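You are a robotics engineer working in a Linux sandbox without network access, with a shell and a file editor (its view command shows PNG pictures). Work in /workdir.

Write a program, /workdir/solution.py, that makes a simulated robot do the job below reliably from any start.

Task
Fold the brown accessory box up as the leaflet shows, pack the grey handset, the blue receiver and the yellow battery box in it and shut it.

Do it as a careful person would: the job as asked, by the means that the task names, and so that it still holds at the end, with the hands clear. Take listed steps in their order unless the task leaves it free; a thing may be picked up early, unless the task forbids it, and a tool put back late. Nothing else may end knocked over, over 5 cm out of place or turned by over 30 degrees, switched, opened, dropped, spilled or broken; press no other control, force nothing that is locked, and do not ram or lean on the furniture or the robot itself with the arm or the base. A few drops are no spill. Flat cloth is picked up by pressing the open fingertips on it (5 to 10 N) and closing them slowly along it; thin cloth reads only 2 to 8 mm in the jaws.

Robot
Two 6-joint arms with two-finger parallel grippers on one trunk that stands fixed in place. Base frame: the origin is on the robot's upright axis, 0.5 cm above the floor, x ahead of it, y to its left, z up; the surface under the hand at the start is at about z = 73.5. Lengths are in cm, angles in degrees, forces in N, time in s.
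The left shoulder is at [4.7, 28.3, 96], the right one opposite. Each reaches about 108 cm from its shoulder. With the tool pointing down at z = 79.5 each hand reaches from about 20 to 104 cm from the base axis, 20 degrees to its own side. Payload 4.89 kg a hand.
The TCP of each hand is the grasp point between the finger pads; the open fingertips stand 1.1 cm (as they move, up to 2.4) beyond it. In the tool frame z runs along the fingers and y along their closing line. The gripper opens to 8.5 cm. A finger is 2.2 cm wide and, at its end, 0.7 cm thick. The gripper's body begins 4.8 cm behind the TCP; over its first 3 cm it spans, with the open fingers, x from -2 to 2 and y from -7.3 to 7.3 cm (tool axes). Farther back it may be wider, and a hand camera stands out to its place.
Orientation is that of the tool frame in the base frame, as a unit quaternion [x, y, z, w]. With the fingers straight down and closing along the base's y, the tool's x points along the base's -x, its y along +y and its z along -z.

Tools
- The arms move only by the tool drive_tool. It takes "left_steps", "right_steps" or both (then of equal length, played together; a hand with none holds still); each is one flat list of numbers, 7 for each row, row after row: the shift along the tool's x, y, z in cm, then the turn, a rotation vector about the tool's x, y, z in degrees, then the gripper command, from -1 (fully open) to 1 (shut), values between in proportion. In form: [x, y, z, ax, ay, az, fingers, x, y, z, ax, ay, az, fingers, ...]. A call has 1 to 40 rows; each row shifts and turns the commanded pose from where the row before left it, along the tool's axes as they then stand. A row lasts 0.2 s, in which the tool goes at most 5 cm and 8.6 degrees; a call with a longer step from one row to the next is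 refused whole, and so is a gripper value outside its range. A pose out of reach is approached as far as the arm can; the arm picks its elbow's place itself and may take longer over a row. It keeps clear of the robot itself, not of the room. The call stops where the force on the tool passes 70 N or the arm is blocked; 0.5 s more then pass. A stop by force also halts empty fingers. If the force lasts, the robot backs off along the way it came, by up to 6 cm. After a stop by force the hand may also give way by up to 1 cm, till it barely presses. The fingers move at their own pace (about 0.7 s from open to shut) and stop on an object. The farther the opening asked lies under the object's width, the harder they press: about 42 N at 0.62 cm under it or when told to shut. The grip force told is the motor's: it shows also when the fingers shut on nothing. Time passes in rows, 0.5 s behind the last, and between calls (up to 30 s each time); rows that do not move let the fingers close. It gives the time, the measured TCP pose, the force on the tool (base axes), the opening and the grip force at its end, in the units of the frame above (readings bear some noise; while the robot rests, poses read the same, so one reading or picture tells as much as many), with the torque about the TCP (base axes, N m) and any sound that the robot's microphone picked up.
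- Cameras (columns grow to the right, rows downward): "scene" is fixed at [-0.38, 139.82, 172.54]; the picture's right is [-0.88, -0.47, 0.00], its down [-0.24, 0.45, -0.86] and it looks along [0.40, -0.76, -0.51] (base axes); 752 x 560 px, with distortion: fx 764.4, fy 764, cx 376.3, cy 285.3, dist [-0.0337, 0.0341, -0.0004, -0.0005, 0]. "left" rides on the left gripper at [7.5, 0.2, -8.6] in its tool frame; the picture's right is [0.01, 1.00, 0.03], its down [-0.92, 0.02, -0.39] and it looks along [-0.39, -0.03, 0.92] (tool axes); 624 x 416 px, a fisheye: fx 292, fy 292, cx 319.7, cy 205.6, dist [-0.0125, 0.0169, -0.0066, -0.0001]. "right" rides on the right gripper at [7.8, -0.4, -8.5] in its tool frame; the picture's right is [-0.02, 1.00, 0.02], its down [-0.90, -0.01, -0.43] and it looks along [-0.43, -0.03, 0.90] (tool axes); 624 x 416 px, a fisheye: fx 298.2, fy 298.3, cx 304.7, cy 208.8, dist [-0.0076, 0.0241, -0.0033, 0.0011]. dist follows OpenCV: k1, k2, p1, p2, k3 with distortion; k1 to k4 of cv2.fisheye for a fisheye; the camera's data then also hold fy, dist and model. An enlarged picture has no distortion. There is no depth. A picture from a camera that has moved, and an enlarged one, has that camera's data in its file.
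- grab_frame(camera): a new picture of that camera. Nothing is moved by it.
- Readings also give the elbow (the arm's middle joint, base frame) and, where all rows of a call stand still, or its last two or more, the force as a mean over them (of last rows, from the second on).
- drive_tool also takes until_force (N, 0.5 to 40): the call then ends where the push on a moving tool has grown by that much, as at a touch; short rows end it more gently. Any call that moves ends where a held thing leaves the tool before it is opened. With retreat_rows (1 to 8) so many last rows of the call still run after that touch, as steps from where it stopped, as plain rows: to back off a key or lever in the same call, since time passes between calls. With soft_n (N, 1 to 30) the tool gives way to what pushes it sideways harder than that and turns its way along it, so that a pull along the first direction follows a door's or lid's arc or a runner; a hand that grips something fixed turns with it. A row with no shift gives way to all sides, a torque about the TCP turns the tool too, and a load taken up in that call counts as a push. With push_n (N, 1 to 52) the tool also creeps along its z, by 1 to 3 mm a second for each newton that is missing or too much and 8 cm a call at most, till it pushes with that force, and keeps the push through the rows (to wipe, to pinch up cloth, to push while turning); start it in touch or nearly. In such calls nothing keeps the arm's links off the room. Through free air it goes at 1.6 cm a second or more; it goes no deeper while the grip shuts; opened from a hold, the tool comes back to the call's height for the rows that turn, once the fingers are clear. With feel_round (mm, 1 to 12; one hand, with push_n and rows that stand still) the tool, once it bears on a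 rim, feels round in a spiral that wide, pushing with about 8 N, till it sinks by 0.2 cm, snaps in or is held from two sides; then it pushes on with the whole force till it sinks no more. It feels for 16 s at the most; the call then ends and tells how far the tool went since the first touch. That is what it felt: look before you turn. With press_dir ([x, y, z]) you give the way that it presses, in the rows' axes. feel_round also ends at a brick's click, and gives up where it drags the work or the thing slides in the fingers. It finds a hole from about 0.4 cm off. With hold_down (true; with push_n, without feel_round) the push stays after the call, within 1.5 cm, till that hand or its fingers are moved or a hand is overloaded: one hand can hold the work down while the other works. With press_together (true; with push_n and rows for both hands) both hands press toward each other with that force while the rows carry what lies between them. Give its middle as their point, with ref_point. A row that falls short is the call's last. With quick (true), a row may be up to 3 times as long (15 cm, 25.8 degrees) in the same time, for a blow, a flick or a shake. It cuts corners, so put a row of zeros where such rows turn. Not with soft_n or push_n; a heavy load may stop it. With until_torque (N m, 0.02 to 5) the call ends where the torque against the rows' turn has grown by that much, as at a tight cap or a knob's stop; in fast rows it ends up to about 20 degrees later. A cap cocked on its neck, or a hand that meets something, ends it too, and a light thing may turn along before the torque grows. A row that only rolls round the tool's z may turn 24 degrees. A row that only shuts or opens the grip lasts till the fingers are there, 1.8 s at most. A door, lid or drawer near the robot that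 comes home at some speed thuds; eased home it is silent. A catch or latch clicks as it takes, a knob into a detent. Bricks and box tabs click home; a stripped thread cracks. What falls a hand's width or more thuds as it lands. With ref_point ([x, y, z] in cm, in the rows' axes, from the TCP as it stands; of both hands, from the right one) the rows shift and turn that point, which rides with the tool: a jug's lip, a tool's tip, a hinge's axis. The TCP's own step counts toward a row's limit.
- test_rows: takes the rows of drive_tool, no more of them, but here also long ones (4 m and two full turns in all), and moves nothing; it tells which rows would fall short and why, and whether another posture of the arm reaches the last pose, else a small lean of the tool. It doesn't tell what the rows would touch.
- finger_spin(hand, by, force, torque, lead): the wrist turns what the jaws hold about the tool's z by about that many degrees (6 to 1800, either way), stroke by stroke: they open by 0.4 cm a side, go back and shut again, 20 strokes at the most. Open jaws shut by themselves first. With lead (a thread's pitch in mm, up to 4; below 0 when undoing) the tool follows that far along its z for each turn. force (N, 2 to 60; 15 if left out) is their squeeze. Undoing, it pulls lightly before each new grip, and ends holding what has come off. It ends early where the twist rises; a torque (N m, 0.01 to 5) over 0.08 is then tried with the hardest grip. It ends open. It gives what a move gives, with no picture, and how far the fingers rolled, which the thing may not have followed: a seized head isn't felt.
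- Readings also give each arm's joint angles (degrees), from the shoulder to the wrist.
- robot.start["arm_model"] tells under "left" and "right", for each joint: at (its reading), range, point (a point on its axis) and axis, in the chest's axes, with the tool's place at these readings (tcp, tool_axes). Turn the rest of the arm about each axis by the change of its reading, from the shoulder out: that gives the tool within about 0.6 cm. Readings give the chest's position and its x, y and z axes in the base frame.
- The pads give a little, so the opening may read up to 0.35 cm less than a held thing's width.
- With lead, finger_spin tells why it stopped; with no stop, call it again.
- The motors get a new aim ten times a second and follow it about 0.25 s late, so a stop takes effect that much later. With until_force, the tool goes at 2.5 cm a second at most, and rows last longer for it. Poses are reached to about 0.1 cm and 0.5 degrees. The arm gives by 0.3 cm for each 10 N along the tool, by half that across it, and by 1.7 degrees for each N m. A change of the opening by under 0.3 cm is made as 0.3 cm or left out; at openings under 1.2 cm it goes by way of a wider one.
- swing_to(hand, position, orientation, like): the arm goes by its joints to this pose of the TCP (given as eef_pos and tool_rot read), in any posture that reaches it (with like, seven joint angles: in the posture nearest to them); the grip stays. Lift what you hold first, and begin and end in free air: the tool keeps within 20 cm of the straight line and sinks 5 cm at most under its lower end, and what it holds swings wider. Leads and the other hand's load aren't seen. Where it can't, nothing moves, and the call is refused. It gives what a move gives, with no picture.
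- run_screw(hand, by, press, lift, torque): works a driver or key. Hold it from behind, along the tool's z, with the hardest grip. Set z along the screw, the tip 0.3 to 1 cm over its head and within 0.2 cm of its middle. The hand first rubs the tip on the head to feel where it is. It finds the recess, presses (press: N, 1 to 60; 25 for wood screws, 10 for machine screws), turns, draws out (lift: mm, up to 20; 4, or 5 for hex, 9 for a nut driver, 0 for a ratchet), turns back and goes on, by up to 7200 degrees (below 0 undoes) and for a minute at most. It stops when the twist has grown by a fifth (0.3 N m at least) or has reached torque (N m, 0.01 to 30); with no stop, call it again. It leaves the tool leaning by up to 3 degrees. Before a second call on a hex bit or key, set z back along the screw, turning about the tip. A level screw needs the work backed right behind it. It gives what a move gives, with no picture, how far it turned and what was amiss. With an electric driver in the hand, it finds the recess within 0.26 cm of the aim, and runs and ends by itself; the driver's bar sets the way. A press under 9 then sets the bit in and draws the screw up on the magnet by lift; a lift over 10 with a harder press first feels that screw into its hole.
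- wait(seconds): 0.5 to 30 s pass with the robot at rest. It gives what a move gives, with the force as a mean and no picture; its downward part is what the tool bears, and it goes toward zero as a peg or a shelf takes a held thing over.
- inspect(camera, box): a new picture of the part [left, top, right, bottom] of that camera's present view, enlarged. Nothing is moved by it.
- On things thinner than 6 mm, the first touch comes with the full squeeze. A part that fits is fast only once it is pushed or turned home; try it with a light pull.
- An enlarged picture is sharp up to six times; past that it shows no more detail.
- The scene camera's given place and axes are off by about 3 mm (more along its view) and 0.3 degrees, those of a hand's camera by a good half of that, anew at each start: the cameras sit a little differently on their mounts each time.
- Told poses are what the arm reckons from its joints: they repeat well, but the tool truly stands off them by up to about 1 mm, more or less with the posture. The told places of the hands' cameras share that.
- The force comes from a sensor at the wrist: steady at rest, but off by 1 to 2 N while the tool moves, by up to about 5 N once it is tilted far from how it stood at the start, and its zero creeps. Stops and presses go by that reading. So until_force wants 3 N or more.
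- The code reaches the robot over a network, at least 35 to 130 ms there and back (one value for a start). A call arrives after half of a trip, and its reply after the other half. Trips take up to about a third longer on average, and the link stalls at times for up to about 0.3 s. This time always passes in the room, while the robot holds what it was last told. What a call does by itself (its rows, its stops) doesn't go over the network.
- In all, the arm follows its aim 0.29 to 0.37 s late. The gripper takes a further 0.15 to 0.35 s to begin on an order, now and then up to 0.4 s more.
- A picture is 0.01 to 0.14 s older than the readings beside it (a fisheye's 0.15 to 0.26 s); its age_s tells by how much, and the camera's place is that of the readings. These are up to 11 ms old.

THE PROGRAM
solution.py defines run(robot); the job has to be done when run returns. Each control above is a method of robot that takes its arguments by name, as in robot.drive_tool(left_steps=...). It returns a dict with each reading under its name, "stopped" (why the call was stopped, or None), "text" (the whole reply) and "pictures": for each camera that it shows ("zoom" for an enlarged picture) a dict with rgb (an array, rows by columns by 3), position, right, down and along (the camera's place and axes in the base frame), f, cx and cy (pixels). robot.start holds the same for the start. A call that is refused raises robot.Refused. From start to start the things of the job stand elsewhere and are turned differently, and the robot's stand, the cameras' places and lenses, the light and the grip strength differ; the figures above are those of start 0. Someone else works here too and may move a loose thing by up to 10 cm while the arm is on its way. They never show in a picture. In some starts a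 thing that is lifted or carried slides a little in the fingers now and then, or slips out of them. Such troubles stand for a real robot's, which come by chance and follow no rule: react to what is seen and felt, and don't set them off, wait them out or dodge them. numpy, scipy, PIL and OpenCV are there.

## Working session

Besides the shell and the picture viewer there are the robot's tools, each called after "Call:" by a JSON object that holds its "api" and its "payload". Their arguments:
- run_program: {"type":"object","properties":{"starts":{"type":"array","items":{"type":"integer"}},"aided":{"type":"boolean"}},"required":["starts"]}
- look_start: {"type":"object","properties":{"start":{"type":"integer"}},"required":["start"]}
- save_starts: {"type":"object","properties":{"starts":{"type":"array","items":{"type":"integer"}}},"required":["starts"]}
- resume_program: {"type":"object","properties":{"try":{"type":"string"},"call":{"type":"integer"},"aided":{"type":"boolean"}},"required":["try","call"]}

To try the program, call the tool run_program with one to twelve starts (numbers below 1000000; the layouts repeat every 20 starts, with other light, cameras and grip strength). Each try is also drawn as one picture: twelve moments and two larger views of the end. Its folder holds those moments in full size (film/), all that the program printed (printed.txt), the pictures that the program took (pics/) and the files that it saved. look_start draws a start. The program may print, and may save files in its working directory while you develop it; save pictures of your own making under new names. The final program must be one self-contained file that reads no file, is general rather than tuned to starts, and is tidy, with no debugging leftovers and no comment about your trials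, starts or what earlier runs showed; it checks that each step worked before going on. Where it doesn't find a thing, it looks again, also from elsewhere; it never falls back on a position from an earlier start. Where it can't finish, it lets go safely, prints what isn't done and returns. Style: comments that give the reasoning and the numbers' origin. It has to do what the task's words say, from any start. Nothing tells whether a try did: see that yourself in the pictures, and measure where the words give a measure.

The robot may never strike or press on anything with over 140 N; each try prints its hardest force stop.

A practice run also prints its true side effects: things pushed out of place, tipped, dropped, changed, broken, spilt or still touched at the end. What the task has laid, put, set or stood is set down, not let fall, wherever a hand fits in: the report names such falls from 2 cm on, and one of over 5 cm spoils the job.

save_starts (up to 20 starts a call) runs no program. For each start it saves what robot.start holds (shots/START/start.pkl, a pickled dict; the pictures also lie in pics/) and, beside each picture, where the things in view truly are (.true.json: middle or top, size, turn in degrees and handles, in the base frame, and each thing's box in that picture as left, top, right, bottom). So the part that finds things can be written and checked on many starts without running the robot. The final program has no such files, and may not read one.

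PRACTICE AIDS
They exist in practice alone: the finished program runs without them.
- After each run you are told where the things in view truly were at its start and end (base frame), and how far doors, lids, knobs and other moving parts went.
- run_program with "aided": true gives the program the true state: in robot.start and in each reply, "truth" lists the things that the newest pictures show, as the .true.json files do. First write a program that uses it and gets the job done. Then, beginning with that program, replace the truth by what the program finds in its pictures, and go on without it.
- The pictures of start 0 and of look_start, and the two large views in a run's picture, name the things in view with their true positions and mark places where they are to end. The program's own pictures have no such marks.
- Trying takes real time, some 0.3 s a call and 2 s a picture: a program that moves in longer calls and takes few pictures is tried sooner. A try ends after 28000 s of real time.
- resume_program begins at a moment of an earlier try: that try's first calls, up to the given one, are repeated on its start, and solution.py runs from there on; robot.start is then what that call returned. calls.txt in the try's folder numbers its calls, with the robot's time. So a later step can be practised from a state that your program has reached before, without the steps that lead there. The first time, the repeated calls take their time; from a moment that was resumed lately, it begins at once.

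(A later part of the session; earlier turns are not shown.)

```bash
cd /workdir && sed -n 1,400p dev/core3.py
```

```text
# ---------------------------------------------------------------------------------------------
# Room to work. The blank is folded lying across in front of the robot, one hand at each end.
# Where fingertips are set on the table beside it, what it covers, and what the hands sweep low down:
LANDINGS = vec((-14.3, -3.6, 0), (-14.3, -1.4, 0), (-13, 20.4, 0), (-13, 22.6, 0), (0, -18.5, 0), (0, 32.5, 0))
HULL = both_halves((8.2, -17), (12.75, -12), (12.75, 11), (11.5, 25.5), (6.6, 31))[::3]
ROOM = both_halves((8, -24), (13.5, -12), (15.2, -4), (15.2, -1), (13.2, 11), (14, 20), (14, 23), (7, 33))[::3]


def near(frame, radius):
    return norm((GRID - frame.origin)[..., :2], axis=2) < radius


def lack(values, wanted):
    return max(wanted - np.min(values), 0)


def room_left(points, start, goal):
    """How far points lie outside all that is swept by sliding the blank to the goal and folding it."""
    areas = [(start.toward(goal, part), (14, 25.5)) for part in (0.2, 0.4, 0.6, 0.8)] + [(goal, (16.3, 27.5))]
    outside = [(abs(frame.local(points) - MIDDLE)[..., :2] - half).max(-1) for frame, half in areas]
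    rolling_hand = (abs(goal.local(points) - (-3, -20, 0))[..., :2] - (7, 6)).max(-1)
    return np.min(outside + [rolling_hand], 0)


def in_the_way(items, start, goal):
    return [name for name, item in items.items() if room_left(item.outline, start, goal).min() < 0]


def working_place(table, items, box, slack):
    """Where best to fold; the blank's own frame if that is within slack of the best."""
    straight = 90 - 90 * box.mirror

    def awkwardness(frame):
        far_side = frame.pose((13.6, -2.5, 0), leaning(X, 4), Y, 0)
        cramped = (lack(table.margin(frame.world(LANDINGS)), 1.5) ** 2 + lack(table.clearance(frame.world(ROOM)), 2) ** 2
                   + overreach("right" if box.mirror > 0 else "left", far_side + 2 * X) ** 2)
        # Both arms are at ease with the floor 63 cm ahead and 4 cm toward the hand that rolls the front.
        return 2 * cramped + norm(vec(frame.origin[0] - 63, frame.origin[1] * box.mirror + 4, wrap(frame.yaw - straight)) / 5) ** 2

    def with_the_way(frame):
        swept = [table.clearance(box.toward(frame, part).world(HULL)) for part in (0.25, 0.5, 0.75)]
        return awkwardness(frame) + 3 * lack(swept, 1) + 1.5 * len(in_the_way(items, box, frame))

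    frames = [Frame(x, y * box.mirror, box.origin[2], straight + turn, box.mirror)
              for x in np.arange(56, 73, 0.7) for y in range(-16, 7, 2) for turn in range(-12, 13, 2)]
    best = min(sorted(frames, key=awkwardness)[:250], key=with_the_way)
    return box if with_the_way(box) < with_the_way(best) + slack else best


def parking_place(table, items, name, start, goal, roll=0):
    """The item on the nearest spot where it is out of the way and easy to take again."""
    rooms = [room_left(GRID, start, goal) - 3, table.margins - 3, table.clearances - 8,
             82 - norm(abs(GRID) - SHOULDER["left"], axis=2)]
    rooms += [distance_to(footprint(items[other].shape)) - 4.5 for other in items if other != name]
    cramped = np.maximum(norm(ITEMS[name][:2]) / 2 - np.min(rooms, 0), 0)
    cost = norm((GRID - items[name].origin)[..., :2], axis=2) + 30 * cramped
    x, y, _ = GRID.reshape(-1, 3)[cost.argmin()]
    return resting(name, x, y, goal.origin[2], 0, -roll * np.sign(y))


# Where the items go in the box. This leaves 1.5 cm or more for each finger, and 1.3 cm for the wings.
SPOTS = {"handset": (-1.2, 3.7), "receiver": (-1.8, -2.6), "battery box": (5.4, -2.3)}


def finger_gap(pose, points):
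    """How far the points stay off the fingers, which thicken by 1 cm over their last 4."""
    x, y, z = ((points - pose.tips) @ pose.R).T
    return np.max([abs(x) - 1.1 + 0.1 * z, abs(y) - pose.width / 2 - 0.7 + 0.25 * z, z], 0).min()


def best_grip(table, item, hand, obstacles):
    """Upright with the camera toward the robot if it can be; else turned round or leaning, to
    keep off the leaflet or to reach. A lean across the jaws tips the item, so it is the last resort.
    The jaws open 2 cm wider than the item, or less where there is no room for that."""
    def awkwardness(choice):
        pose, (_, pitch, roll, play) = item.grip(*choice), choice
        bulk = vec((10, 2, -9), (10, -2, -9), (-5.5, 0, -10), (0, 7, -3), (0, -7, -3)) @ pose.R.T + pose.p
        return (abs(pitch) / 8 + abs(roll) / 2.5 - play + pose.R[0, 0] + 50 * (pose.R[0, 0] > 0.6) + 5 * overreach(hand, pose)
                + 2 * lack(table.clearance(bulk), 2.5) + 30 * lack(finger_gap(pose, obstacles), 0.3))

    return min(product((1, -1), (0, 10, -10, 20, -20), (0, 4, -4, 8, -8, 12, -12), (2, 0.9)), key=awkwardness)


class Job:
    def __init__(self, robot):
        self.robot, self.arms = robot, Arms(robot)
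        self.tints, self.items, self.folds = {}, {}, {}
        self.mounts = {hand: np.zeros(6) for hand in HANDS}
        self.box = self.place = self.table = None
        # The table's height as the task tells it, until it has been seen and felt.
        self.z = 73.5

    # ----- Moving about -----
    @property
    def front(self):
        """The hand at the front wall's end of the blank."""
        return "right" if self.box.mirror > 0 else "left"

    @property
    def back(self):
        return "left" if self.box.mirror > 0 else "right"

    def outward(self, hand):
        return Y if hand == self.back else -Y

    def upright(self, x, y, height, camera_side=-X):
        return Frame(x, y, self.z, 0).pose(Z * height, -Z, camera_side, 8.5)

    def raised(self, pose, height):
        return pose + Z * max(0, self.z + height - pose.tips[2])

    def hover(self, goals, height=7.0):
        """Up, and across to over the goals, at a height that clears the box's 4.4 cm walls."""
        ways = {}
        for hand, goal in goals.items():
            here, there = self.raised(self.arms.aim[hand], height), self.raised(goal, height)
            # The last joint can't go round, so the camera swings by way of the robot's side.
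            swings = here.R[1, 0] * there.R[1, 0] < 0 and here.R[0, 0] + there.R[0, 0] > -0.3
            between = Pose((here.p + there.p) / 2, tool_axes(-Z, -X), there.width) if swings else here
            ways[hand] = [here, between, there]
        self.arms.move(ways)
        self.arms.await_fingers(goals)

    def travel(self, goals, height=7.0, check=False):
        """Hover and come down to the goals; with check, only if the box is still seen in its place."""
        self.hover(goals, height)
        if check and not self.box_in_place(self.look()):
            raise Trouble("the box is no longer where it was")
        self.arms.move({hand: [goal + Z * min(1.5, (self.arms.aim[hand].p - goal.p)[2]), goal] for hand, goal in goals.items()})

    def stand_aside(self, *hands):
        self.hover({hand: self.upright(55, 36 * HANDS[hand], 20) for hand in hands}, 20)

    def let_go(self):
        """Loosen the fingers where they are, and lift them out."""
        arms = self.arms
        poses = {hand: arms.at(hand) for hand in HANDS}
        poses = {hand: pose.opened(min(pose.width + 0.8, 8.5)) + Z * 0.2 for hand, pose in poses.items()}
        arms.move({hand: [pose] for hand, pose in poses.items()})
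        arms.await_fingers(HANDS)
        arms.move({hand: [self.raised(pose, 20)] for hand, pose in poses.items()}, step=2)

    def carefully(self, step, *arguments):
        """Returns whether the step ran through; if not, the hands are lifted clear for a new look."""
        try:
            step(*arguments)
            return True
        except Trouble as trouble:
            print("Looking again:", trouble)
            log('  AGAIN', trouble)
            self.let_go()
            return False

    # ----- Looking -----
    def look(self, hands=HANDS):
        # The pictures are a quarter of a second old, so the arms must have been still that long.
        self.arms.wait(0.5)
        views = []
        for hand in hands:
            view = View(self.robot.grab_frame(camera=hand)["pictures"][hand], self.arms.at(hand), self.mounts[hand])
            if hand not in self.tints:
                self.tints[hand] = view.table_tint(self.z)
            views.append(view.sort(self.tints[hand]))
        return views

    def look_around(self):
        """Ever more views of the table, from well above the 27 cm high leaflet."""
        views = []
        for x, y in ((56, 16), (72, 34), (82, 16), (62, 52)):
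            self.hover({hand: self.upright(x, y * side, 37) for hand, side in HANDS.items()}, 30)
            views += self.look()
            if len(views) > 2:
                yield views

    def spot_item(self, like, views, allowed, least=0.25):
        """Look in the allowed cells for an item that lies like this one; it is noted if it is there."""
        *place, score = search_item(views, like, allowed)
        place, match = fit(views, like.name, lambda p: like.moved(*p).shape, place, (1, 1, 8))
        log('  item', like.name, place, round(score, 2), round(match, 2))
        if score > 0.55 and match > least:
            self.items[like.name] = like.moved(*place)
            return True
        return False

    def on_table(self, name):
        return resting(name, 0, 0, self.z)

    def spot_all(self, views):
        x, y, yaw, score = search(plan_of(views, "card", self.z), lambda yaw: box_shape(Frame(0, 0, 0, yaw), {}), range(0, 360, 4))
        found, match = fit(views, "card", lambda p: box_shape(Frame(*p), {}), (x, y, self.z, yaw), (1, 1, 1, 3))
        log('  blank', found, round(score, 2), round(match, 2))
        if score < 0.5 or match < 0.5:
            return False
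        self.box, self.z = blank_frame(*found), found[2]
        top = table_margin(views, self.z) > 0
        return all([self.spot_item(self.on_table(name), views, top) for name in ITEMS])

    def calibrate(self, views, height_spread):
        """The cameras' mounts are told only to about 0.2 cm and 0.2 degrees. The flat blank's size is
        known, so seen from several sides and heights it serves as a gauge for them."""
        def shape(p):
            for view, mount in zip(views, cycle(p[4:].reshape(2, 6))):
                view.remount(mount)
            return box_shape(Frame(*p[:4]), {})

        found, match = fit(views, "card", shape, [*self.box.origin[:2], self.z, self.box.yaw] + [0] * 12,
                           [1, 1, height_spread, 3] + [0.2, 0.2, 0.35, 0.2, 0.2, 0.2] * 2)
        log('  calib', found, round(match, 2))
        if match < 0.85:
            raise Trouble("the pictures of the blank do not agree")
        shape(found)
        self.box, self.z, self.mounts = blank_frame(*found[:4]), found[2], dict(zip(HANDS, found[4:].reshape(2, 6)))

    def survey(self):
        views = next(filter(self.spot_all, self.look_around()), None)
        if views is None:
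            raise Trouble("the blank and the three items were not all found")
        close = self.look_at_box()
        self.calibrate(views + close, 1)
        self.feel_table()
        self.calibrate(views + close, 0.03)
        if not all([self.spot_item(self.on_table(name), views, near(self.items[name], 3)) for name in ITEMS]):
            raise Trouble("an item is not clearly seen")
        loose = box_shape(self.box, {}) + [item.shape[0] for item in self.items.values()]
        self.table = Table(views, self.z, loose)

    def walls(self):
        return [slab for slab in box_shape(self.box, self.folds) if slab[0][:, 2].max() > self.z + 1]

    def find_item(self, name):
        free = (self.table.margins > 0) & (self.table.clearances > 0)
        for views in self.look_around():
            if self.spot_item(self.on_table(name), views, free, 0.85):
                return
        item, match = fit_tumbled(views, name, self.z, free, self.walls())
        if match < 0.5:
            raise Trouble(f"the {name} is nowhere to be seen on the table")
        self.items[name] = item

    def fit_box(self, views, start, folds):
        """The match, frame and folds of the best fit from a start. A raised lid swings far for a
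        few degrees, so its creases are fitted too."""
        free = ("back", "lid", "flap") if folds.get("back") else ()

        def state(p):
            return Frame(p[0], p[1], self.z, p[2], start.mirror), {**folds, **dict(zip(free, p[3:]))}

        found, match = fit(views, "card", lambda p: box_shape(*state(p)),
                           [*start.origin[:2], start.yaw] + [folds[name] for name in free], [1, 1, 3] + [8] * len(free))
        return match, *state(found)

    def places_to_try(self, views):
        """Where the box was, where the plan shows it best, then all round within 10 cm."""
        box = self.box
        yield box
        x, y, yaw, _ = search(plan_of(views, "card", self.z), lambda yaw: box_shape(Frame(0, 0, 0, yaw, box.mirror), self.folds),
                              box.yaw + np.arange(-45, 46, 3))
        yield Frame(x, y, self.z, yaw, box.mirror)
        for shift in sorted(product(range(-10, 11, 2), range(-10, 11, 2), [0]), key=norm)[1:90]:
            yield Frame(*(box.origin + shift), box.yaw, box.mirror)

    def look_at_box(self):
        """From over the blank's two ends. Once the lid is up the back hand looks from behind instead,
        which shows the lid's height: from under it while it stands open, from above when it is down."""
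        x, y, _ = self.box.world(MIDDLE)
        poses = {hand: self.upright(min(x, 68), y + 14 * side, 20, side * Y) for hand, side in HANDS.items()}
        if self.lid_angle() < 40:
            self.hover(poses, 20)
        else:
            poses[self.back] = self.box.pose((0, 29, 10) if self.lid_angle() < 120 else (0, 20, 22), leaning(Y, 40), Y, 8.5)
            self.travel(poses, 22)
        return self.look()

    def lid_angle(self):
        return self.folds.get("back", 0) + self.folds.get("lid", 0)

    def locate_box(self, *creases):
        """Measure where the box is, and how far these creases are bent."""
        for views in chain([self.look_at_box()], self.look_around()):
            best = (0,)
            for count, start in enumerate(self.places_to_try(views)):
                best = max(best, self.fit_box(views, start, self.folds), key=itemgetter(0))
                if best[0] > (0.65 if count else 0.9):
                    break
            if best[0] > 0.35:
                _, box, folds = best
                for name in creases:
                    folds = {**folds, name: measure_fold(views, box, folds, name)}
                measured = self.fit_box(views, box, folds)
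                log('  box match', round(best[0], 2), count, round(measured[0], 2), [round(best[2][name]) for name in creases], [round(measured[2][name]) for name in creases])
                match, box, folds = measured if measured[0] > best[0] - 0.02 else best
                if match > 0.5:
                    self.box, self.folds = box, folds
                    return
        raise Trouble("the box is not to be made out")

    def box_in_place(self, views):
        """One camera alone can be off by 0.9 cm, two together by half of that."""
        match, box, _ = self.fit_box(views, self.box, self.folds)
        log('  confirm', box.origin - self.box.origin, round(box.yaw - self.box.yaw, 2), round(match, 2))
        return match > 0.4 and norm(box.origin - self.box.origin) < 1.5 / len(views)

    def feel_table(self):
        """The cameras give the table's height to 0.3 cm, which is all of the card's thickness."""
        hand = self.front
        touch = Frame(*self.box.origin, 0).pose(Z * CARD, -Z, HANDS[hand] * Y, 0)
        self.travel({hand: touch + Z * 1.2}, check=True)
        self.arms.press({hand: touch + Z * 0.2}, 5)
        self.z = self.arms.at(hand).tips[2] - CARD
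        self.arms.go(hand, touch + Z * 7)

    # ----- Carrying the items -----
    def way_out(self, hand, pose):
        """The nearest pose toward the shoulder where the hand can turn clear of the leaflet."""
        toward = unit((SHOULDER[hand] - pose.p) * vec(1, 1, 0))
        poses = [pose + toward * length for length in range(0, 28, 3)]
        return next((pose for pose in poses if self.table.clearance(pose.p)[0] > 14), poses[-1])

    def holds(self, hand, item):
        """Empty jaws go on to the opening asked, 0.3 cm or more under the span, and press with nothing."""
        return self.arms.now[hand + "_grasp_force"] > 1.5 and -0.2 < self.arms.at(hand).width - item.span < 0.5

    def obstacles(self, item):
        """Points on the edges of all that stands up round an item."""
        points = np.vstack(faces(self.walls() + [other.shape[0] for name, other in self.items.items() if name != item.name]))
        return points[points[:, 2] > self.z + 2 * CARD]

    def can_grip(self, item, hand):
        obstacles = self.obstacles(item)
        grip = item.grip(*best_grip(self.table, item, hand, obstacles))
        return finger_gap(grip, obstacles) > 0.15 and grip.R[2, 2] < -cosd(35) and abs(grip.R[2, 1]) < sind(20)

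    def approach(self, hand, pose):
        """To 8 cm over the table there, turning on the way while still clear of the leaflet."""
        over = self.raised(pose, 8)
        self.hover({hand: self.way_out(hand, over)})
        self.arms.go(hand, over)

    def draw_out(self, item, hand):
        """An item that leans on something or lies close to it is drawn away by the shut fingers on
        its top, which have three times the hold on it that the table or the card has."""
        apart = (item.origin - self.obstacles(item)) * vec(1, 1, 0)
        away = unit((apart / (norm(apart, axis=1, keepdims=True) + 1) ** 4).sum(0))
        side = item.grip(*best_grip(self.table, item, hand, self.obstacles(item))).R[:, 0]
        top = Frame(*item.world(Z * item.height / 2), 0).pose(0.3 * away, -Z, side, 0)
        self.approach(hand, top)
        self.arms.go(hand, top + Z * 1.5)
        self.arms.press({hand: top}, 5)
        self.arms.go(hand, self.arms.aim[hand] + 2.5 * away, step=0.6)
        self.arms.go(hand, self.raised(self.arms.aim[hand], 8))

    def pick(self, item, hand):
        """Returns the way round and the lean with which the hand holds the item."""
        arms, obstacles = self.arms, self.obstacles(item)
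        self.approach(hand, item.grip(*best_grip(self.table, item, hand, obstacles)).opened(8.5))
        if not self.spot_item(item, self.look([hand]), near(item, 3)):
            raise Trouble(f"the {item.name} is no longer where it was")
        item = self.items[item.name]
        choice = best_grip(self.table, item, hand, obstacles)
        ready = item.grip(*choice)
        if norm(spin(arms.aim[hand].R, ready.R)) > 30:
            arms.go(hand, self.way_out(hand, arms.aim[hand]))
            self.approach(hand, ready)
        arms.go(hand, ready + ready.R[:, 2] * -4.2)
        arms.await_fingers([hand])
        if arms.go(hand, ready, until_force=8):
            raise Trouble(f"the fingers met something on the way round the {item.name}")
        # A light grip, 10 to 20 N: the jaws close by their smallest step, 0.3 cm, till they press that hard.
        for under in (0.3, 0.6):
            arms.go(hand, *[ready.opened(item.span - under)] * 2)
            arms.await_fingers([hand])
            if arms.now[hand + "_grasp_force"] > 9:
                break
        if not self.holds(hand, item):
            raise Trouble(f"the fingers did not get hold of the {item.name}")
        return choice[:2]

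    def carry(self, item, hand, *way):
        self.arms.go(hand, *way, step=3.5)
        if not self.holds(hand, item):
            raise Trouble(f"the {item.name} slipped out of the fingers")

    def lower(self, hand, goal):
        """Lower what the hand holds till it bears. Returns whether that was at the goal's height,
        give or take a slide in the fingers, rather than on top of something."""
        if not self.arms.go(hand, goal + Z * 0.6, until_force=6):
            self.arms.go(hand, goal + Z * -0.6, step=0.15, until_force=4)
        log('  set down', self.arms.at(hand).p - goal.p, self.arms.force(hand))
        return self.arms.at(hand).p[2] < goal.p[2] + 1.3

    def move_item(self, item, hand, place):
        """Take an item to a place, level and no higher than it must be: 0.55 cm over the other
        items and the walls. If the place is not free after all, the item is put back."""
        arms, name = self.arms, item.name
        way, pitch = self.pick(item, hand)
        item, source = self.items[name], arms.aim[hand]
        height = min(self.obstacles(item)[:, 2].max(), self.z + WALL + CARD) + 0.55 + item.height / 2
        lifted, over = (Item(name, *at.origin[:2], height, at.yaw, 0, 90 * at.on_side).grip(turn, pitch).opened(source.width)
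```

```bash
cd /workdir && sed -n 400,800p dev/core3.py
```

```text
        lifted, over = (Item(name, *at.origin[:2], height, at.yaw, 0, 90 * at.on_side).grip(turn, pitch).opened(source.width)
                        for at, turn in ((item, way), (place, 1)))
        goal = place.grip(1, pitch).opened(source.width)
        self.carry(item, hand, lifted)
        self.carry(item, hand, self.way_out(hand, lifted), over)
        into_box = norm(place.origin - self.box.origin) < SIDE_X
        placed = (not into_box or self.box_in_place(self.look([hand]))) and self.lower(hand, goal)
        if not placed:
            self.carry(item, hand, over, self.way_out(hand, lifted), lifted)
            self.lower(hand, source)
        free = arms.at(hand).opened(item.span + 0.6)
        arms.go(hand, free)
        arms.await_fingers([hand])
        free += free.R[:, 2] * -2.5
        arms.go(hand, free, self.raised(free, 6), self.raised(free, 12).opened(8.5), step=2.5)
        if not placed:
            raise Trouble(f"the {name}'s place was not free")

    def deliver(self, item, hand, place):
        self.move_item(item, hand, place)
        seen = self.spot_item(place, self.look([hand]), near(place, 2))
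        if not seen or norm(self.items[item.name].outline - place.outline, axis=1).max() > 1.1:
            raise Trouble(f"the {item.name} does not lie where it was put")

    def bring(self, name, place_now):
        for _ in range(12):
            item, place = self.items[name], place_now()
            if item.on_side:
                # Set down leaning 40 degrees, it is past its balance and sinks on its broad face.
                place = parking_place(self.table, self.items, name, self.box, self.box, 50)
            hand = "left" if item.origin[1] + place.origin[1] / 2 > 0 else "right"
            self.stand_aside(*HANDS)
            if not self.can_grip(item, hand):
                self.carefully(self.draw_out, item, hand)
            elif item.on_side:
                self.carefully(self.move_item, item, hand, place)
            elif self.carefully(self.deliver, item, hand, place):
                return
            self.locate_box()
            self.find_item(name)
        raise Trouble(f"the {name} could not be moved")

    # ----- Making room -----
    def slide(self, goal):
        """Slide the blank between the shut fingers of both hands, which stand on the table in two
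        opposite notches of its outline. On its face they would have no more hold than the table has."""
        arms, box = self.arms, self.box
        frames = [box.toward(goal, part) for part in np.linspace(0, 1, 7)]

        def fingers(frame, side, gap):
            return {self.front: frame.pose((side * (9.45 + gap), -13.8 - gap, 0), -Z, -X, 0),
                    self.back: frame.pose((-side * (11.2 + 2 * gap), 13.4 + gap, 0), -Z, -X, 0)}

        def merit(side):
            way = [fingers(frame, side, 0.7) for frame in frames]
            points = np.array([[pose.p for pose in poses.values()] for poses in way])
            apart = abs(points[:, 0, 1] - points[:, 1, 1]).min()
            return (min(apart, 22) - 5 * lack(self.table.margin(points), 2) - 2 * lack(self.table.clearance(points), 9)
                    - 5 * max(overreach(*held) for poses in way for held in poses.items()))

        side = max((-1, 1), key=merit)
        self.travel({hand: pose + Z for hand, pose in fingers(box, side, 0.7).items()}, check=True)
        arms.press(fingers(box, side, 0.7), 2.5)
        down = {hand: arms.aim[hand].p - pose.p for hand, pose in fingers(box, side, 0.7).items()}
        way = [fingers(frame, side, 0.15) for frame in frames] + [fingers(goal, side, 0.7)]
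        arms.move({hand: [poses[hand] + down[hand] for poses in way] for hand in HANDS}, step=1.2, turn=4)
        self.box = goal

    def make_room(self):
        """Set aside the items that lie where the blank has to go, then slide it there."""
        for attempt in range(4):
            goal = working_place(self.table, self.items, self.box, 0.7 + attempt)
            settled = goal is self.box
            log('  goal', goal.origin, goal.yaw, in_the_way(self.items, self.box, goal))
            for name in in_the_way(self.items, self.box, goal):
                self.bring(name, lambda: parking_place(self.table, self.items, name, self.box, goal))
            if settled:
                self.place = goal
                return
            self.carefully(self.slide, goal)
            self.locate_box()
        raise Trouble("the blank could not be slid to where there is room to fold it")

    # ----- Folding -----
    def hold_pose(self, hand, p):
        """The shut fingers on a point, leaning 30 degrees out of the other hand's way."""
        out = self.outward(hand)
        return self.box.pose(p + Z * 0.5, leaning(out, 30), out, 0)

    def hold(self, holder, y, force, hand, start):
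        """One hand comes to hold the blank down at that y, the other to where its work starts."""
        touch = self.hold_pose(holder, vec(0, y, CARD))
        self.travel({holder: touch + Z * 0.8, hand: start}, check=True)
        self.arms.press({holder: touch}, force)

    def peel_pose(self, hand, p, out, width=8.5):
        """The open hand with one pad's lower edge at p, facing against out. It leans 4 degrees so
        that the card's edge rides up the pad rather than under it."""
        side = self.outward(hand) if out[0] else -X
        return self.box.pose(p, leaning(out, 4), side, width, finger=out)

    def peel_start(self, hand, hinge, out, length):
        return self.peel_pose(hand, hinge + out * (length + 0.8) + Z * 0.8, out)

    def peel(self, hand, hinge, out, length, angle=75, push=18):
        """Raise a flat panel by its cut edge. No finger fits under it, but a pad that presses on the
        edge with 18 N has friction enough for the crease, which resists with about 13 N cm.
        Returns whether the edge was still felt half way up."""
        arms, box = self.arms, self.box
        inward, edge = box.axes @ -out, hinge * vec(1, 1, 0) + out * length
        beside, against = self.peel_pose(hand, edge + out * 0.8, out), self.peel_pose(hand, edge, out)
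        arms.press({hand: beside}, 2.5)
        down = arms.aim[hand].p - beside.p
        arms.go(hand, against + down + arms.give(hand, inward * push * 0.8), step=0.6)
        # The blank creeps till the holding arm has taken up the push. The pad must stay on the table.
        for _ in range(4):
            missing = push + arms.force(hand) @ inward
            if -6 < missing < 1.5:
                break
            more = inward * min(missing + 2, 8) - Z * np.clip(3 - arms.force(hand)[2], 0, 3)
            arms.go(hand, arms.aim[hand] + arms.give(hand, more))
        # Where the edge was felt corrects where it was seen.
        slip = inward * min((arms.at(hand).p - against.p) @ inward, 0.7)
        way = []
        for a in np.r_[0, 3, np.linspace(8, angle, 7)]:
            radial, tangent = out * cosd(a) + Z * sind(a), Z * cosd(a) - out * sind(a)
            load = box.axes @ (tangent * 13 / length - radial * push)
            way.append(self.peel_pose(hand, hinge + radial * length - tangent * 0.1, out) + slip + arms.give(hand, load))
        arms.go(hand, *way[:6], step=1.5)
        log('   down', down, 'slip', slip, 'F', arms.force(hand))
        felt = norm(arms.force(hand)) > 6
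        arms.go(hand, *way[6:], step=1.5)
        return felt

    def crease(self, hand, hinge, out, length, angle, force, seconds):
        """Get the pad behind a peeled panel and bend it over to that angle. The card springs back
        to half of it, or to 0.6 of it after being held there for 5 s."""
        arms = self.arms
        width = 8.5 if out[0] else 3.5

        def pad(p):
            return self.peel_pose(hand, hinge + p, out, width)

        arms.go(hand, self.peel_pose(hand, hinge + out + Z * (length + 1.2), out),
                pad(out * (length + 1) + Z * (length + 0.5)), pad(out * (length + 0.8) + Z * 0.3), step=2.5)
        way = [pad(out * (length * cosd(a) + 0.1) + Z * max(0.3, length * sind(a) - 1.3)) for a in (25, 45, 65, 85)]
        for a in np.linspace(100, angle, 4):
            radial, tangent = out * cosd(a) + Z * sind(a), Z * cosd(a) - out * sind(a)
            way.append(pad(radial * (length - 1.1) - tangent * CARD / 2)
                       + arms.give(hand, self.box.axes @ tangent * (force if a == angle else 4)))
        arms.go(hand, *way)
        if seconds:
            arms.wait(seconds)
        arms.go(hand, way[-2], way[-4], way[2], way[2] + Z * 3)

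    def fold_sides(self, names):
        for name in names:
            out = PANELS[name][1]
            panel = self.front, out * SIDE_X + vec(0, -2.5, CARD / 2), out, WALL
            if name == names[0]:
                # The blank must not slide under the peel's push, so it is held with twice that.
                self.hold(self.back, 3.5, 40, self.front, self.peel_start(*panel))
            else:
                self.travel({self.front: self.peel_start(*panel)})
            self.peel(*panel)
            self.crease(*panel, 160, 14, 5)
            # Pressed down that far, a side splays its two ears.
            self.folds.update({ear: -35 for ear in PANELS if PANELS[ear][0] == name})

    def fold_ears(self, names):
        """Shut fingers sweep each ear round its upright crease to 150 degrees, 3 cm out from it."""
        holding = None
        for name in names:
            side, end = PANELS[PANELS[name][0]][1], PANELS[name][1]
            hand, holder = (self.back, self.front) if end[1] > 0 else (self.front, self.back)
            hinge, way = side * (SIDE_X + CARD / 2) + end * EAR_Y + Z, []
            for a in np.linspace(-55, 150, 11):
                along, behind = end * cosd(a) - side * sind(a), end * sind(a) + side * cosd(a)
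                # How far the pair of fingers, pads or backs, stands out toward the ear.
                half = max(abs(behind) @ (0.7, 1.1, 0), abs(behind) @ (1.3, 0.7, 0))
                way.append(self.box.pose(hinge + along * 3.0 + behind * (half + CARD / 2), -Z, end, 0))
            if holder != holding:
                self.hold(holder, -3.5 * end[1], 15, hand, way[0])
                holding = holder
            else:
                self.travel({hand: way[0]})
            self.arms.go(hand, *way)
            self.arms.wait(4)
            self.arms.go(hand, *way[-2:-7:-1], way[-6] + Z * 5)

    def roll_front(self, names):
        """Stand the front wall up, roll its inner half over the ears and press the tabs home."""
        arms, hand = self.arms, self.front
        hinge = vec(0, -LID_Y - TOP, CARD / 2)
        panel = hand, hinge, -Y, INNER

        def lead(y, z, lean, width=4.4):
            return self.box.pose((-4.5, y, z), leaning(-Y, lean), -X, width, finger=Y)

        if self.folds.get("front", 0) > 25:
            self.hold(self.back, 2.5, 30, hand, lead(-18.5, 6, 45, 0))
        else:
            self.hold(self.back, 2.5, 34, hand, self.peel_start(*panel))
            if not self.peel(*panel, angle=82) and self.folds.get("front", 0) < 8:
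                raise Trouble("the front wall's edge would not come up")
            arms.go(hand, self.peel_pose(hand, hinge - Y + Z * (INNER + 1.5), -Y),
                    self.peel_pose(hand, hinge - Y * 10 + Z * (INNER + 1.5), -Y), lead(-18.5, 6, 45, 0))
            arms.await_fingers([hand])
        # Shut, leaning fingers get under the raised end and scoop the whole strip upright.
        arms.go(hand, lead(-18, 1.3, 45, 0))
        arms.go(hand, *[lead(-END_Y - 6.6 * cosd(a), CARD / 2 + 6.6 * sind(a), 45 + a / 10, 0 if a < 50 else 4.4)
                        for a in (10, 25, 40, 55, 70, 85)])
        arms.await_fingers([hand])
        # One finger leads the inner half over and down while the other comes to back the outer half,
        # till the jaws pinch the double wall, 0.95 cm thick, upright.
        for stage in ((-7.0, 6.7, 55), (-5.9, 6.3, 54), (-5.2, 5.4, 42), (-4.8, 4.3, 34), (-5.0, 3.0, 19, 3.6),
                      (-5.9, 2.2, 9, 2.5), (-6.8, 1.9, 0, 1.55), (-7.53, 1.5, 0, 0.6)):
            arms.go(hand, lead(*stage))
            arms.await_fingers([hand])
        top = self.hold_pose(self.back, vec(6, -7.7, 4.0))
        self.travel({self.back: top + Z * 1.5})
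        arms.tare(self.back)
        # Each of the two tabs clicks 0.1 cm before it is right down, so one harder push follows.
        # The pinching hand sinks along with the wall.
        clicks = arms.clicks
        for force in (10, 20, 30, 42, 52, 62):
            caught = arms.clicks >= clicks + 2
            arms.move({self.back: [top + arms.give(self.back, -force * Z)], hand: [lead(-7.53, 1.5 - force / 70, 0, 0.6)]}, step=0.6)
            if caught:
                break
        arms.go(self.back, top + Z * 3)
        arms.go(hand, arms.aim[hand].opened(3), arms.aim[hand].opened(3) + Z * 5)

    def fold_lid_edges(self, names):
        """The wings have to stand square to pass the sides. The flap is bent only till it rests at
        50 degrees: it then bears on the front wall from inside, and that holds the lid shut."""
        for name in names:
            out = PANELS[name][1]
            hinge = vec(0, FLAP_Y, CARD / 2) if name == "flap" else out * WING_X + vec(0, 21, CARD / 2)
            panel = self.back, hinge, out, WING
            if name == names[0]:
                self.hold(self.front, 14 if name == "flap" else 17, 42, self.back, self.peel_start(*panel))
            else:
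                self.travel({self.back: self.peel_start(*panel)})
            self.peel(*panel)
            self.crease(*panel, *((100, 5, 0) if name == "flap" else (165, 5, 5)))

    # ----- Shutting -----
    def raise_lid(self):
        """Lift the lid by its near wing, then push it over from behind so that the creases take a set.
        The tray would tip up with it, so the other hand bears on the far wall."""
        arms, box, hand = self.arms, self.box, self.back
        foot = vec(0, END_Y, CARD / 2)

        def on_wing(angle, width):
            back, lid = rot(X, angle), rot(X, angle * 1.25)
            p = foot + back @ Y * WALL + lid @ vec(-WING_X, 9.5, 1.3)
            return box.pose(p, lid @ leaning(Y, 45), lid @ -Y, width)

        def behind(hinge, r, a, lean):
            """The shut fingers' leading edge on the lid's outer face, r from the hinge."""
            p = hinge + rot(X, a) @ vec(0, r, -CARD / 2)
            edge = 1.1 * vec(0, cosd(lean), -sind(lean)) * np.clip((180 - a - lean) / 20, -1, 1)
            return box.pose(p + edge, leaning(Y, lean), -Y, 0)

        rim = self.hold_pose(self.front, vec(SIDE_X, -2, WALL + CARD / 2))
        self.travel({hand: on_wing(0, 3), self.front: rim + Z}, check=True)
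        arms.press({self.front: rim}, 12)
        arms.go(hand, on_wing(0, 0))
        arms.go(hand, *[on_wing(a, 0) for a in np.linspace(0, 60, 11)])
        arms.go(hand, *[on_wing(a, 0) for a in np.linspace(54, 30, 5)])
        arms.go(hand, on_wing(30, 3))
        arms.await_fingers([hand])
        arms.go(hand, on_wing(30, 3) + Z * 10)
        self.travel({hand: behind(foot, 23, 13, 55)}, 12)
        arms.go(hand, behind(foot, 17.5, 15, 55))
        arms.go(hand, *[behind(foot, 17.5, a, 55) for a in (35, 50, 65, 80, 95)],
                *[behind(foot + Z * WALL, 13, a, 50) for a in (110, 125)], step=2.5)
        arms.wait(4)
        arms.go(hand, *[behind(foot, 17, a, 55) for a in (100, 85, 70, 50)], behind(foot, 24, 45, 55))

    def tuck(self):
        """One open hand takes the lid down with one finger and keeps the back wall upright with the
        other; the second hand pushes the flap in behind the front wall. The lid's angle counts from
        lying open (0) to shut (180)."""
        arms, box, hand = self.arms, self.box, self.back
        hinge = vec(0, END_Y, CARD / 2 + WALL)

        def on_lid(a, r):
            return hinge + rot(X, a) @ vec(0, r, -CARD / 2)

        def upper(p, lean):
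            return box.pose(p, leaning(Y, lean), -X, 8.5, finger=-Y)

        def clamp(a):
            low = vec(0, END_Y, 3.4)
            p = min((on_lid(a, r) for r in np.arange(6, 9, 0.02)), key=lambda p: abs(norm(p - low) - 8.5))
            return upper(p, np.degrees(np.arcsin((p[2] - low[2]) / 8.5)))

        def facing(p):
            return box.pose(p - 1.1 * vec(0, cosd(40), sind(40)), leaning(-Y, 40), -Y, 0)

        def on_flap(a, flap):
            # The fingers touch ever nearer the crease, to stay above the front wall; their arm gives by 0.2 cm.
            return facing(hinge + rot(X, a) @ Y * LID + rot(X, a + flap) @ vec(0, 2 - (a - 160) / 14, -CARD / 2) + 0.2 * Y)

        # The front hand first stands before the box, which would else slide off from the lid's push.
        stop, away = facing(vec(0, -END_Y - CARD / 2, 3.6)), box.axes @ -Y
        self.hover({self.front: stop + away, hand: upper((0, 26, 18), 52)})
        if not self.box_in_place(self.look([self.front])):
            raise Trouble("the box is no longer where it was")
        arms.tare(hand)
        arms.move({self.front: [stop + away, stop], hand: [upper((0, 21, 13), 52), upper((0, 16, 10), 52)]})
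        arms.go(hand, upper((0, 9, 11.3), 52), upper(on_lid(115, 7.8), 52))
        for a in (135, 150, 160):
            if arms.go(hand, clamp(a), until_force=12):
                raise Trouble("a wing caught on a side wall")
        arms.go(self.front, stop + away * 3, stop + away * 3 + Z * 5)
        for a, flap in ((160, 50), (160, 70), (160, 88), (161, 103), (163, 103), (165, 103), (167, 102), (169, 101)):
            arms.move({hand: [arms.led(hand, clamp(a))], self.front: [on_flap(a, flap)]})
        # At 172 degrees the flap's edge is 1.3 cm down behind the wall.
        for a in (171, 172):
            arms.go(hand, arms.led(hand, clamp(a)))
        arms.go(self.front, arms.aim[self.front] + away * 4)
        for a in (176, 179):
            arms.go(hand, clamp(a))
        arms.wait(5)
        arms.go(hand, clamp(178) + -away, clamp(178) + (Z * 8 - away), step=1)

    # ----- The job -----
    def get_ready(self):
        if not any(self.carefully(self.survey) for _ in range(4)):
            raise Trouble("the things on the table could not be made out")
        self.make_room()

    def fold(self, step, wanted, slack):
        """Do a folding step, and again for the creases that are then seen to be short of their angle."""
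        left = list(wanted)
        for _ in range(8):
            if norm(self.box.origin - self.place.origin) > 2.5:
                self.make_room()
            if self.carefully(step, left):
                self.folds.update(wanted)
            self.folds = {**dict.fromkeys(wanted, 0), **self.folds}
            self.locate_box(*wanted)
            left = [name for name in wanted if self.folds[name] < wanted[name] - slack]
            if not left:
                return
            log('  AGAIN', left)
        raise Trouble("these would not stay folded: " + ", ".join(left))

    def pack(self, name):
        self.bring(name, lambda: resting(name, *self.box.world((*SPOTS[name], CARD)), wrap(self.box.yaw, 180)))

    def shut(self):
        self.locate_box()
        for _ in range(6):
            if self.lid_angle() < 40:
                if self.carefully(self.raise_lid):
                    self.folds.update(back=45, lid=15)
            elif self.carefully(self.tuck):
                self.folds.update(back=87, lid=92, flap=88)
            self.folds = {"back": 0, "lid": 0, **self.folds}
            self.locate_box("back", "lid")
            if self.lid_angle() > 176:
                return
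        raise Trouble("the lid would not stay shut")

    def steps(self):
        """In the leaflet's order."""
        ears = [f"{side} {end} ear" for end in ("front", "back") for side in ("far", "near")]
        return [("making room", self.get_ready),
                ("the sides", self.fold, self.fold_sides, {"near side": 90, "far side": 90}, 12),
                ("the ears", self.fold, self.fold_ears, dict.fromkeys(ears, 85), 30),
                ("the front wall", self.fold, self.roll_front, {"front": 90}, 20),
                ("the lid's wings", self.fold, self.fold_lid_edges, {"far wing": 90, "near wing": 90}, 7),
                ("the lid's flap", self.fold, self.fold_lid_edges, {"flap": 45}, 22),
                *[("packing the " + name, self.pack, name) for name in ITEMS],
                ("shutting the box", self.shut)]

    def work(self):
        steps = self.steps()
        try:
            while steps:
                _, step, *arguments = steps[0]
                step(*arguments)
                log('-- done', steps[0][0])
                del steps[0]
            print("The box is folded, packed and shut.")
        except (Trouble, self.robot.Refused) as trouble:
            print(f"Stopped: {trouble}. Not done: " + ", ".join(step[0] for step in steps) + ".")
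            log('TROUBLE', trouble)
        try:
            self.let_go()
            self.stand_aside(*HANDS)
        except (Trouble, self.robot.Refused) as trouble:
            print("The hands could not be taken aside:", trouble)
```

```bash
cd /workdir && cat dev/aid.py dev/m4.py dev/m6.py dev/mk.sh dev/tb.py dev/sum.sh dev/ed.py; ls; ls tries 2>/dev/null | tail -30
```

```text
# ======================= dev aids =======================
import json
from PIL import Image
np.set_printoptions(precision=2,suppress=True,linewidth=200)
def log(*a):
    with open('log.txt','a') as f: print(*a,file=f)
SHORT={'left side':'LS','right side':'RS','left front ear':'LF','right front ear':'RF','left back ear':'LB','right back ear':'RB','front wall':'FW','wall top':'WT','inner wall':'IW','back wall':'BW','lid':'LID','left lid wing':'LW','right lid wing':'RW','lid flap':'FL'}
class Spy:
    """logs every call with the truth's changes"""
    def __init__(s,robot):
        s.r=robot; s.start=robot.start; s.Refused=robot.Refused; s.T={}; s.n=0; s.shown={}; s.note('start',{},robot.start)
    def note(s,name,kw,r):
        import traceback
        for t in r.get('truth') or []: s.T[t['name'].replace('brown accessory box','').strip() or 'box']=t
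        with open('truth.jsonl','a') as f: f.write(json.dumps(dict(n=s.n,name=name,r={k:v for k,v in r.items() if k not in('pictures','arm_model')}),default=str)+'\n')
        cur={v:f"{v}{s.T[k]['now']+0.01:.0f}" for k,v in SHORT.items() if k in s.T}
        if 'box' in s.T: b=s.T['box']; cur['box']=f"box{b['centre']} y{b['yaw']:.0f} t{b['tilt']}"
        ch=' '.join(v for k,v in cur.items() if s.shown.get(k,k+'0')!=v and v!=k+'-0'); s.shown=cur
        who=[f.name for f in traceback.extract_stack() if f.name not in('note','call','go','move','wait','<lambda>')][-1]
        hs=[h for h in HANDS if h+'_steps' in kw] if name!='wait' else HANDS
        extra=r['text'].split('chest axes')[-1].split('\n',1)[1:] if 'chest axes' in r['text'] else []
        if name in('grab_frame','inspect') and not ch: return
        log(s.n,who if name=='drive_tool' else name,f"{r.get('t',0):.0f}s",*[f"{h[0]}F{r[h+'_force']} w{r[h+'_gripper_width']}".replace(', ',' ') for h in hs],ch,*[e[:250] for e in extra])
    def __getattr__(s,name):
        def call(**kw):
            r=getattr(s.r,name)(**kw); s.n+=1; s.note(name,kw,r); return r
        return call
    def frame(s):
        b=s.T['box']; yaw=b['yaw']
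        P=[(s.T[k]['pivot'][:2],v) for k,v in {'left side':(-8.65,0),'right side':(8.65,0),'front wall':(0,-8.15),'back wall':(0,8.15)}.items() if k in s.T]
        return Frame(b['centre'][0],b['centre'][1],(b['foot_top_z'][0]+b['centre'][2]-.15)/2,yaw,1 if abs(yaw)<90 else -1)
    def snap(s,name,P=None,rad=16,cam='scene'):
        c=s.grab_frame(camera=cam)['pictures'][cam]
        P=s.frame().world((0,0,2) if P is None else P); q=P-c['position']; d=q@c['along']
        u=c['f']*np.array([q@c['right'],q@c['down']])/d+[c['cx'],c['cy']]; d=rad*c['f']/d; H,W=c['rgb'].shape[:2]
        r=s.inspect(camera=cam,box=[int(max(0,u[0]-d*1.3)),int(max(0,u[1]-d)),int(min(W,u[0]+d*1.3)),int(min(H,u[1]+d))])
        Image.fromarray(r['pictures']['zoom']['rgb']).save(f'z_{s.n:03d}_{name}.png')
def dev(robot,f):
    spy=Spy(robot); job=Job(spy); job.box=spy.frame()
    for h in HANDS:
        if norm(job.arms.force(h))>15: job.arms.aim[h]+=job.arms.give(h,-job.arms.force(h))
    try: f(spy,job,job.arms)
    except Trouble as e: log('TROUBLE',e); spy.snap('trouble')
import pickle,traceback
FULL={'handset':'grey handset','receiver':'blue receiver','battery box':'yellow battery box'}
class DevJob(Job):
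    def __init__(s,robot):
        s.spy=Spy(robot); s.looks=[]; super().__init__(s.spy)
    def look(s,hands=HANDS):
        V=super().look(hands); who=[f.name for f in traceback.extract_stack() if f.name not in('look','travel','hold','<lambda>')][-1]
        s.looks.append(dict(n=s.spy.n,who=who,hands=list(hands),now={k:v for k,v in s.arms.now.items() if k not in('pictures','truth')},T=dict(s.spy.T),folds=dict(s.folds),z=s.z,tints=dict(s.tints),mounts=dict(s.mounts),
            box=s.box and (*s.box.origin,s.box.yaw),items={k:(*f.origin,f.yaw,*f.tilt) for k,f in s.items.items()}))
        pickle.dump(s.looks,open('looks.pkl','wb')); return V
    def err(s,tag):
        if 'box' in s.spy.T:
            t=s.spy.frame(); log(f'== {s.spy.n} {s.arms.now["t"]:.0f}s',tag,'at',t.origin[:2],t.yaw,'err',s.box.origin-t.origin,round(wrap(s.box.yaw-t.yaw),1),' '.join(f"{v}{s.spy.T[k]['now']:.0f}" for k,v in SHORT.items() if k in s.spy.T and abs(s.spy.T[k]['now'])>1))
        else: log(f'== {s.spy.n} {s.arms.now["t"]:.0f}s',tag,s.box.origin,round(s.box.yaw,1))
    def locate_box(s,*a,**k):
        r=super().locate_box(*a,**k); s.err('located'); return r
    def find_item(s,name):
        try: super().find_item(name)
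        finally:
            t=s.spy.T.get(FULL[name]); i=s.items[name]
            if t: log(f'== {s.spy.n} FOUND',name,'true',s.box.local(t['centre']).round(1),'yaw',round(wrap(t['yaw']-s.box.yaw,180)),'tilt',t['tilt'],'err',(i.origin-t['centre']).round(1),round(wrap(i.yaw-t['yaw'],180)),np.round(i.tilt))
    def draw_out(s,*a): log('== DRAW'); super().draw_out(*a)
def run(robot):
    job=DevJob(robot)
    try: job.work(); job.arms.wait(10); job.err('END')
    except Exception as e: log('TROUBLE Error',job.spy.n,traceback.format_exc())
class DropJob(DevJob):
    """lets each item fall once near a wall, to exercise the recovery"""
    todo=0
    def carry(s,item,hand,*way):
        if s.todo and len(way)==2:
            s.todo-=1; r=s.rng
            a=r.choice([0,90,180,180,270,270]); p=rot(Z,a)@vec(r.uniform(4,12),r.uniform(-7,7),0)
            P=s.box.world(p); P[2]=way[1].p[2]; pose=Pose(P,rot(Z,r.normal(0,25))@way[1].R,way[1].width)
            s.arms.go(hand,way[0],pose,step=3.5); s.arms.go(hand,pose.opened(item.span+.5)); s.arms.wait(1); s.arms.go(hand,pose+Z*4); s.arms.wait(1)
            log('== DROP',item.name,p.round(1)); way=[pose+Z*4]
        super().carry(item,hand,*way)
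    def pack(s,name):
        s.todo=1; super().pack(name)
    def unpack(s,name):
        s.bring(name,lambda:parking_place(s.table,s.items,name,s.box,s.box))
    def steps(s):
        S=super().steps(); return S[:-1]+[('unpack '+n,s.unpack,n) for n in ITEMS]+S[-4:]
def run(robot):
    job=DropJob(robot); job.rng=np.random.default_rng(int(robot.start['left_eef_pos'][0]*1000))
    try: job.work(); job.arms.wait(10); job.err('END')
    except Exception as e: log('TROUBLE Error',job.spy.n,traceback.format_exc())
cd /workdir; cat dev/core?.py dev/aid.py $1 > solution.py; python3 -m py_compile solution.py; date
# dataset of tumbled items: every find_item of the drop runs
from off import *
def cases(pattern):
    out=[]
    for run in sorted(glob.glob('/workdir/runs/'+pattern)):
        L=looks(os.path.basename(run)); ns=[l['n'] for l in L]; fresh={}
        for l in open(run+'/truth.jsonl'):
            d=json.loads(l); fresh[d['n']]={t['name'] for t in d['r'].get('truth') or []}
        for line in open(run+'/log.txt'):
            if ' FOUND ' in line:
                n=int(line.split()[1]); name=line.split('FOUND ')[1].split(' true')[0]; i=ns.index(n); k=i
                while L[k-1]['who']=='look_around' and i-k<3: k-=1
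                ok=any(FULL[name] in fresh.get(m,()) for m in range(n-12,n+1))
                out.append(dict(run=run[-7:],n=n,name=name,L=L[k:i+1],pre=L[k-1],t=L[i]['T'][FULL[name]],fresh=ok,first=L[:2]))
    return out
def job_of(c):
    l=c['L'][-1]; j=Job.__new__(Job); j.z=l['z']; j.box=blank_frame(*l['box']); j.folds=l['folds']; j.items={k:Item(k,*v) for k,v in l['items'].items()}; return j
def crops(V,P,shapes=(),r=7):
    ims=[];ims2=[]
    for v in V:
        u=v.pixels(np.array(P,float)); k=70/(r*v.picture['f']/norm(P-v.eye)); M=np.float32([[k,0,70-k*u[0]],[0,k,70-k*u[1]]])
        for out,src in((ims,v.picture['rgb']),(ims2,classes(v))):
            im=cv2.warpAffine(src,M,(140,140))
            for sh,col in zip(shapes if out is ims2 else (),((255,0,0),(0,255,255))): cv2.polylines(im,[cv2.convexHull(np.rint(((v.pixels(np.vstack(faces(sh)))-u)*k+70)*16).astype(np.int32))],True,col,1,cv2.LINE_AA,4)
            out.append(im)
    pad=[np.zeros((140,140,3),np.uint8)]*(10-len(V)); return ims+pad+ims2+pad
if __name__=='__main__':
    C=cases(sys.argv[1]); ims=[]
    for c in C:
        if f"{c['run'][-2:]}:{c['n']}" in sys.argv[2:]:
            V=sum([views_of(l) for l in [c['pre']]+c['L']],[]); t=c['t']
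            ims+=crops(V,t['centre'],[Item(c['name'],*t['centre'],t['yaw']).shape] if t['tilt']<5 else [])
    show(ims,10)
cd /workdir; date; for d in $(ls -d runs/*|tail -${1:-1}); do echo "#### $d"; grep -v '^[0-9]' $d/log.txt | grep -E "${2:-.}" | cut -c1-230; done
class Ed:
    def __init__(s,p): s.p='/workdir/dev/'+p; s.s=open(s.p).read()
    def rep(s,a,b,cnt=1):
        assert s.s.count(a)==cnt,(a,s.s.count(a)); s.s=s.s.replace(a,b)
    def body(s,start,end,new):
        i=s.s.index(start); j=s.s.index(end,i+1) if end else len(s.s); s.s=s.s[:i]+new+s.s[j:]
    def save(s): open(s.p,'w').write(s.s)
__pycache__
dev
pics
runs
shots
solution.py
start0
```

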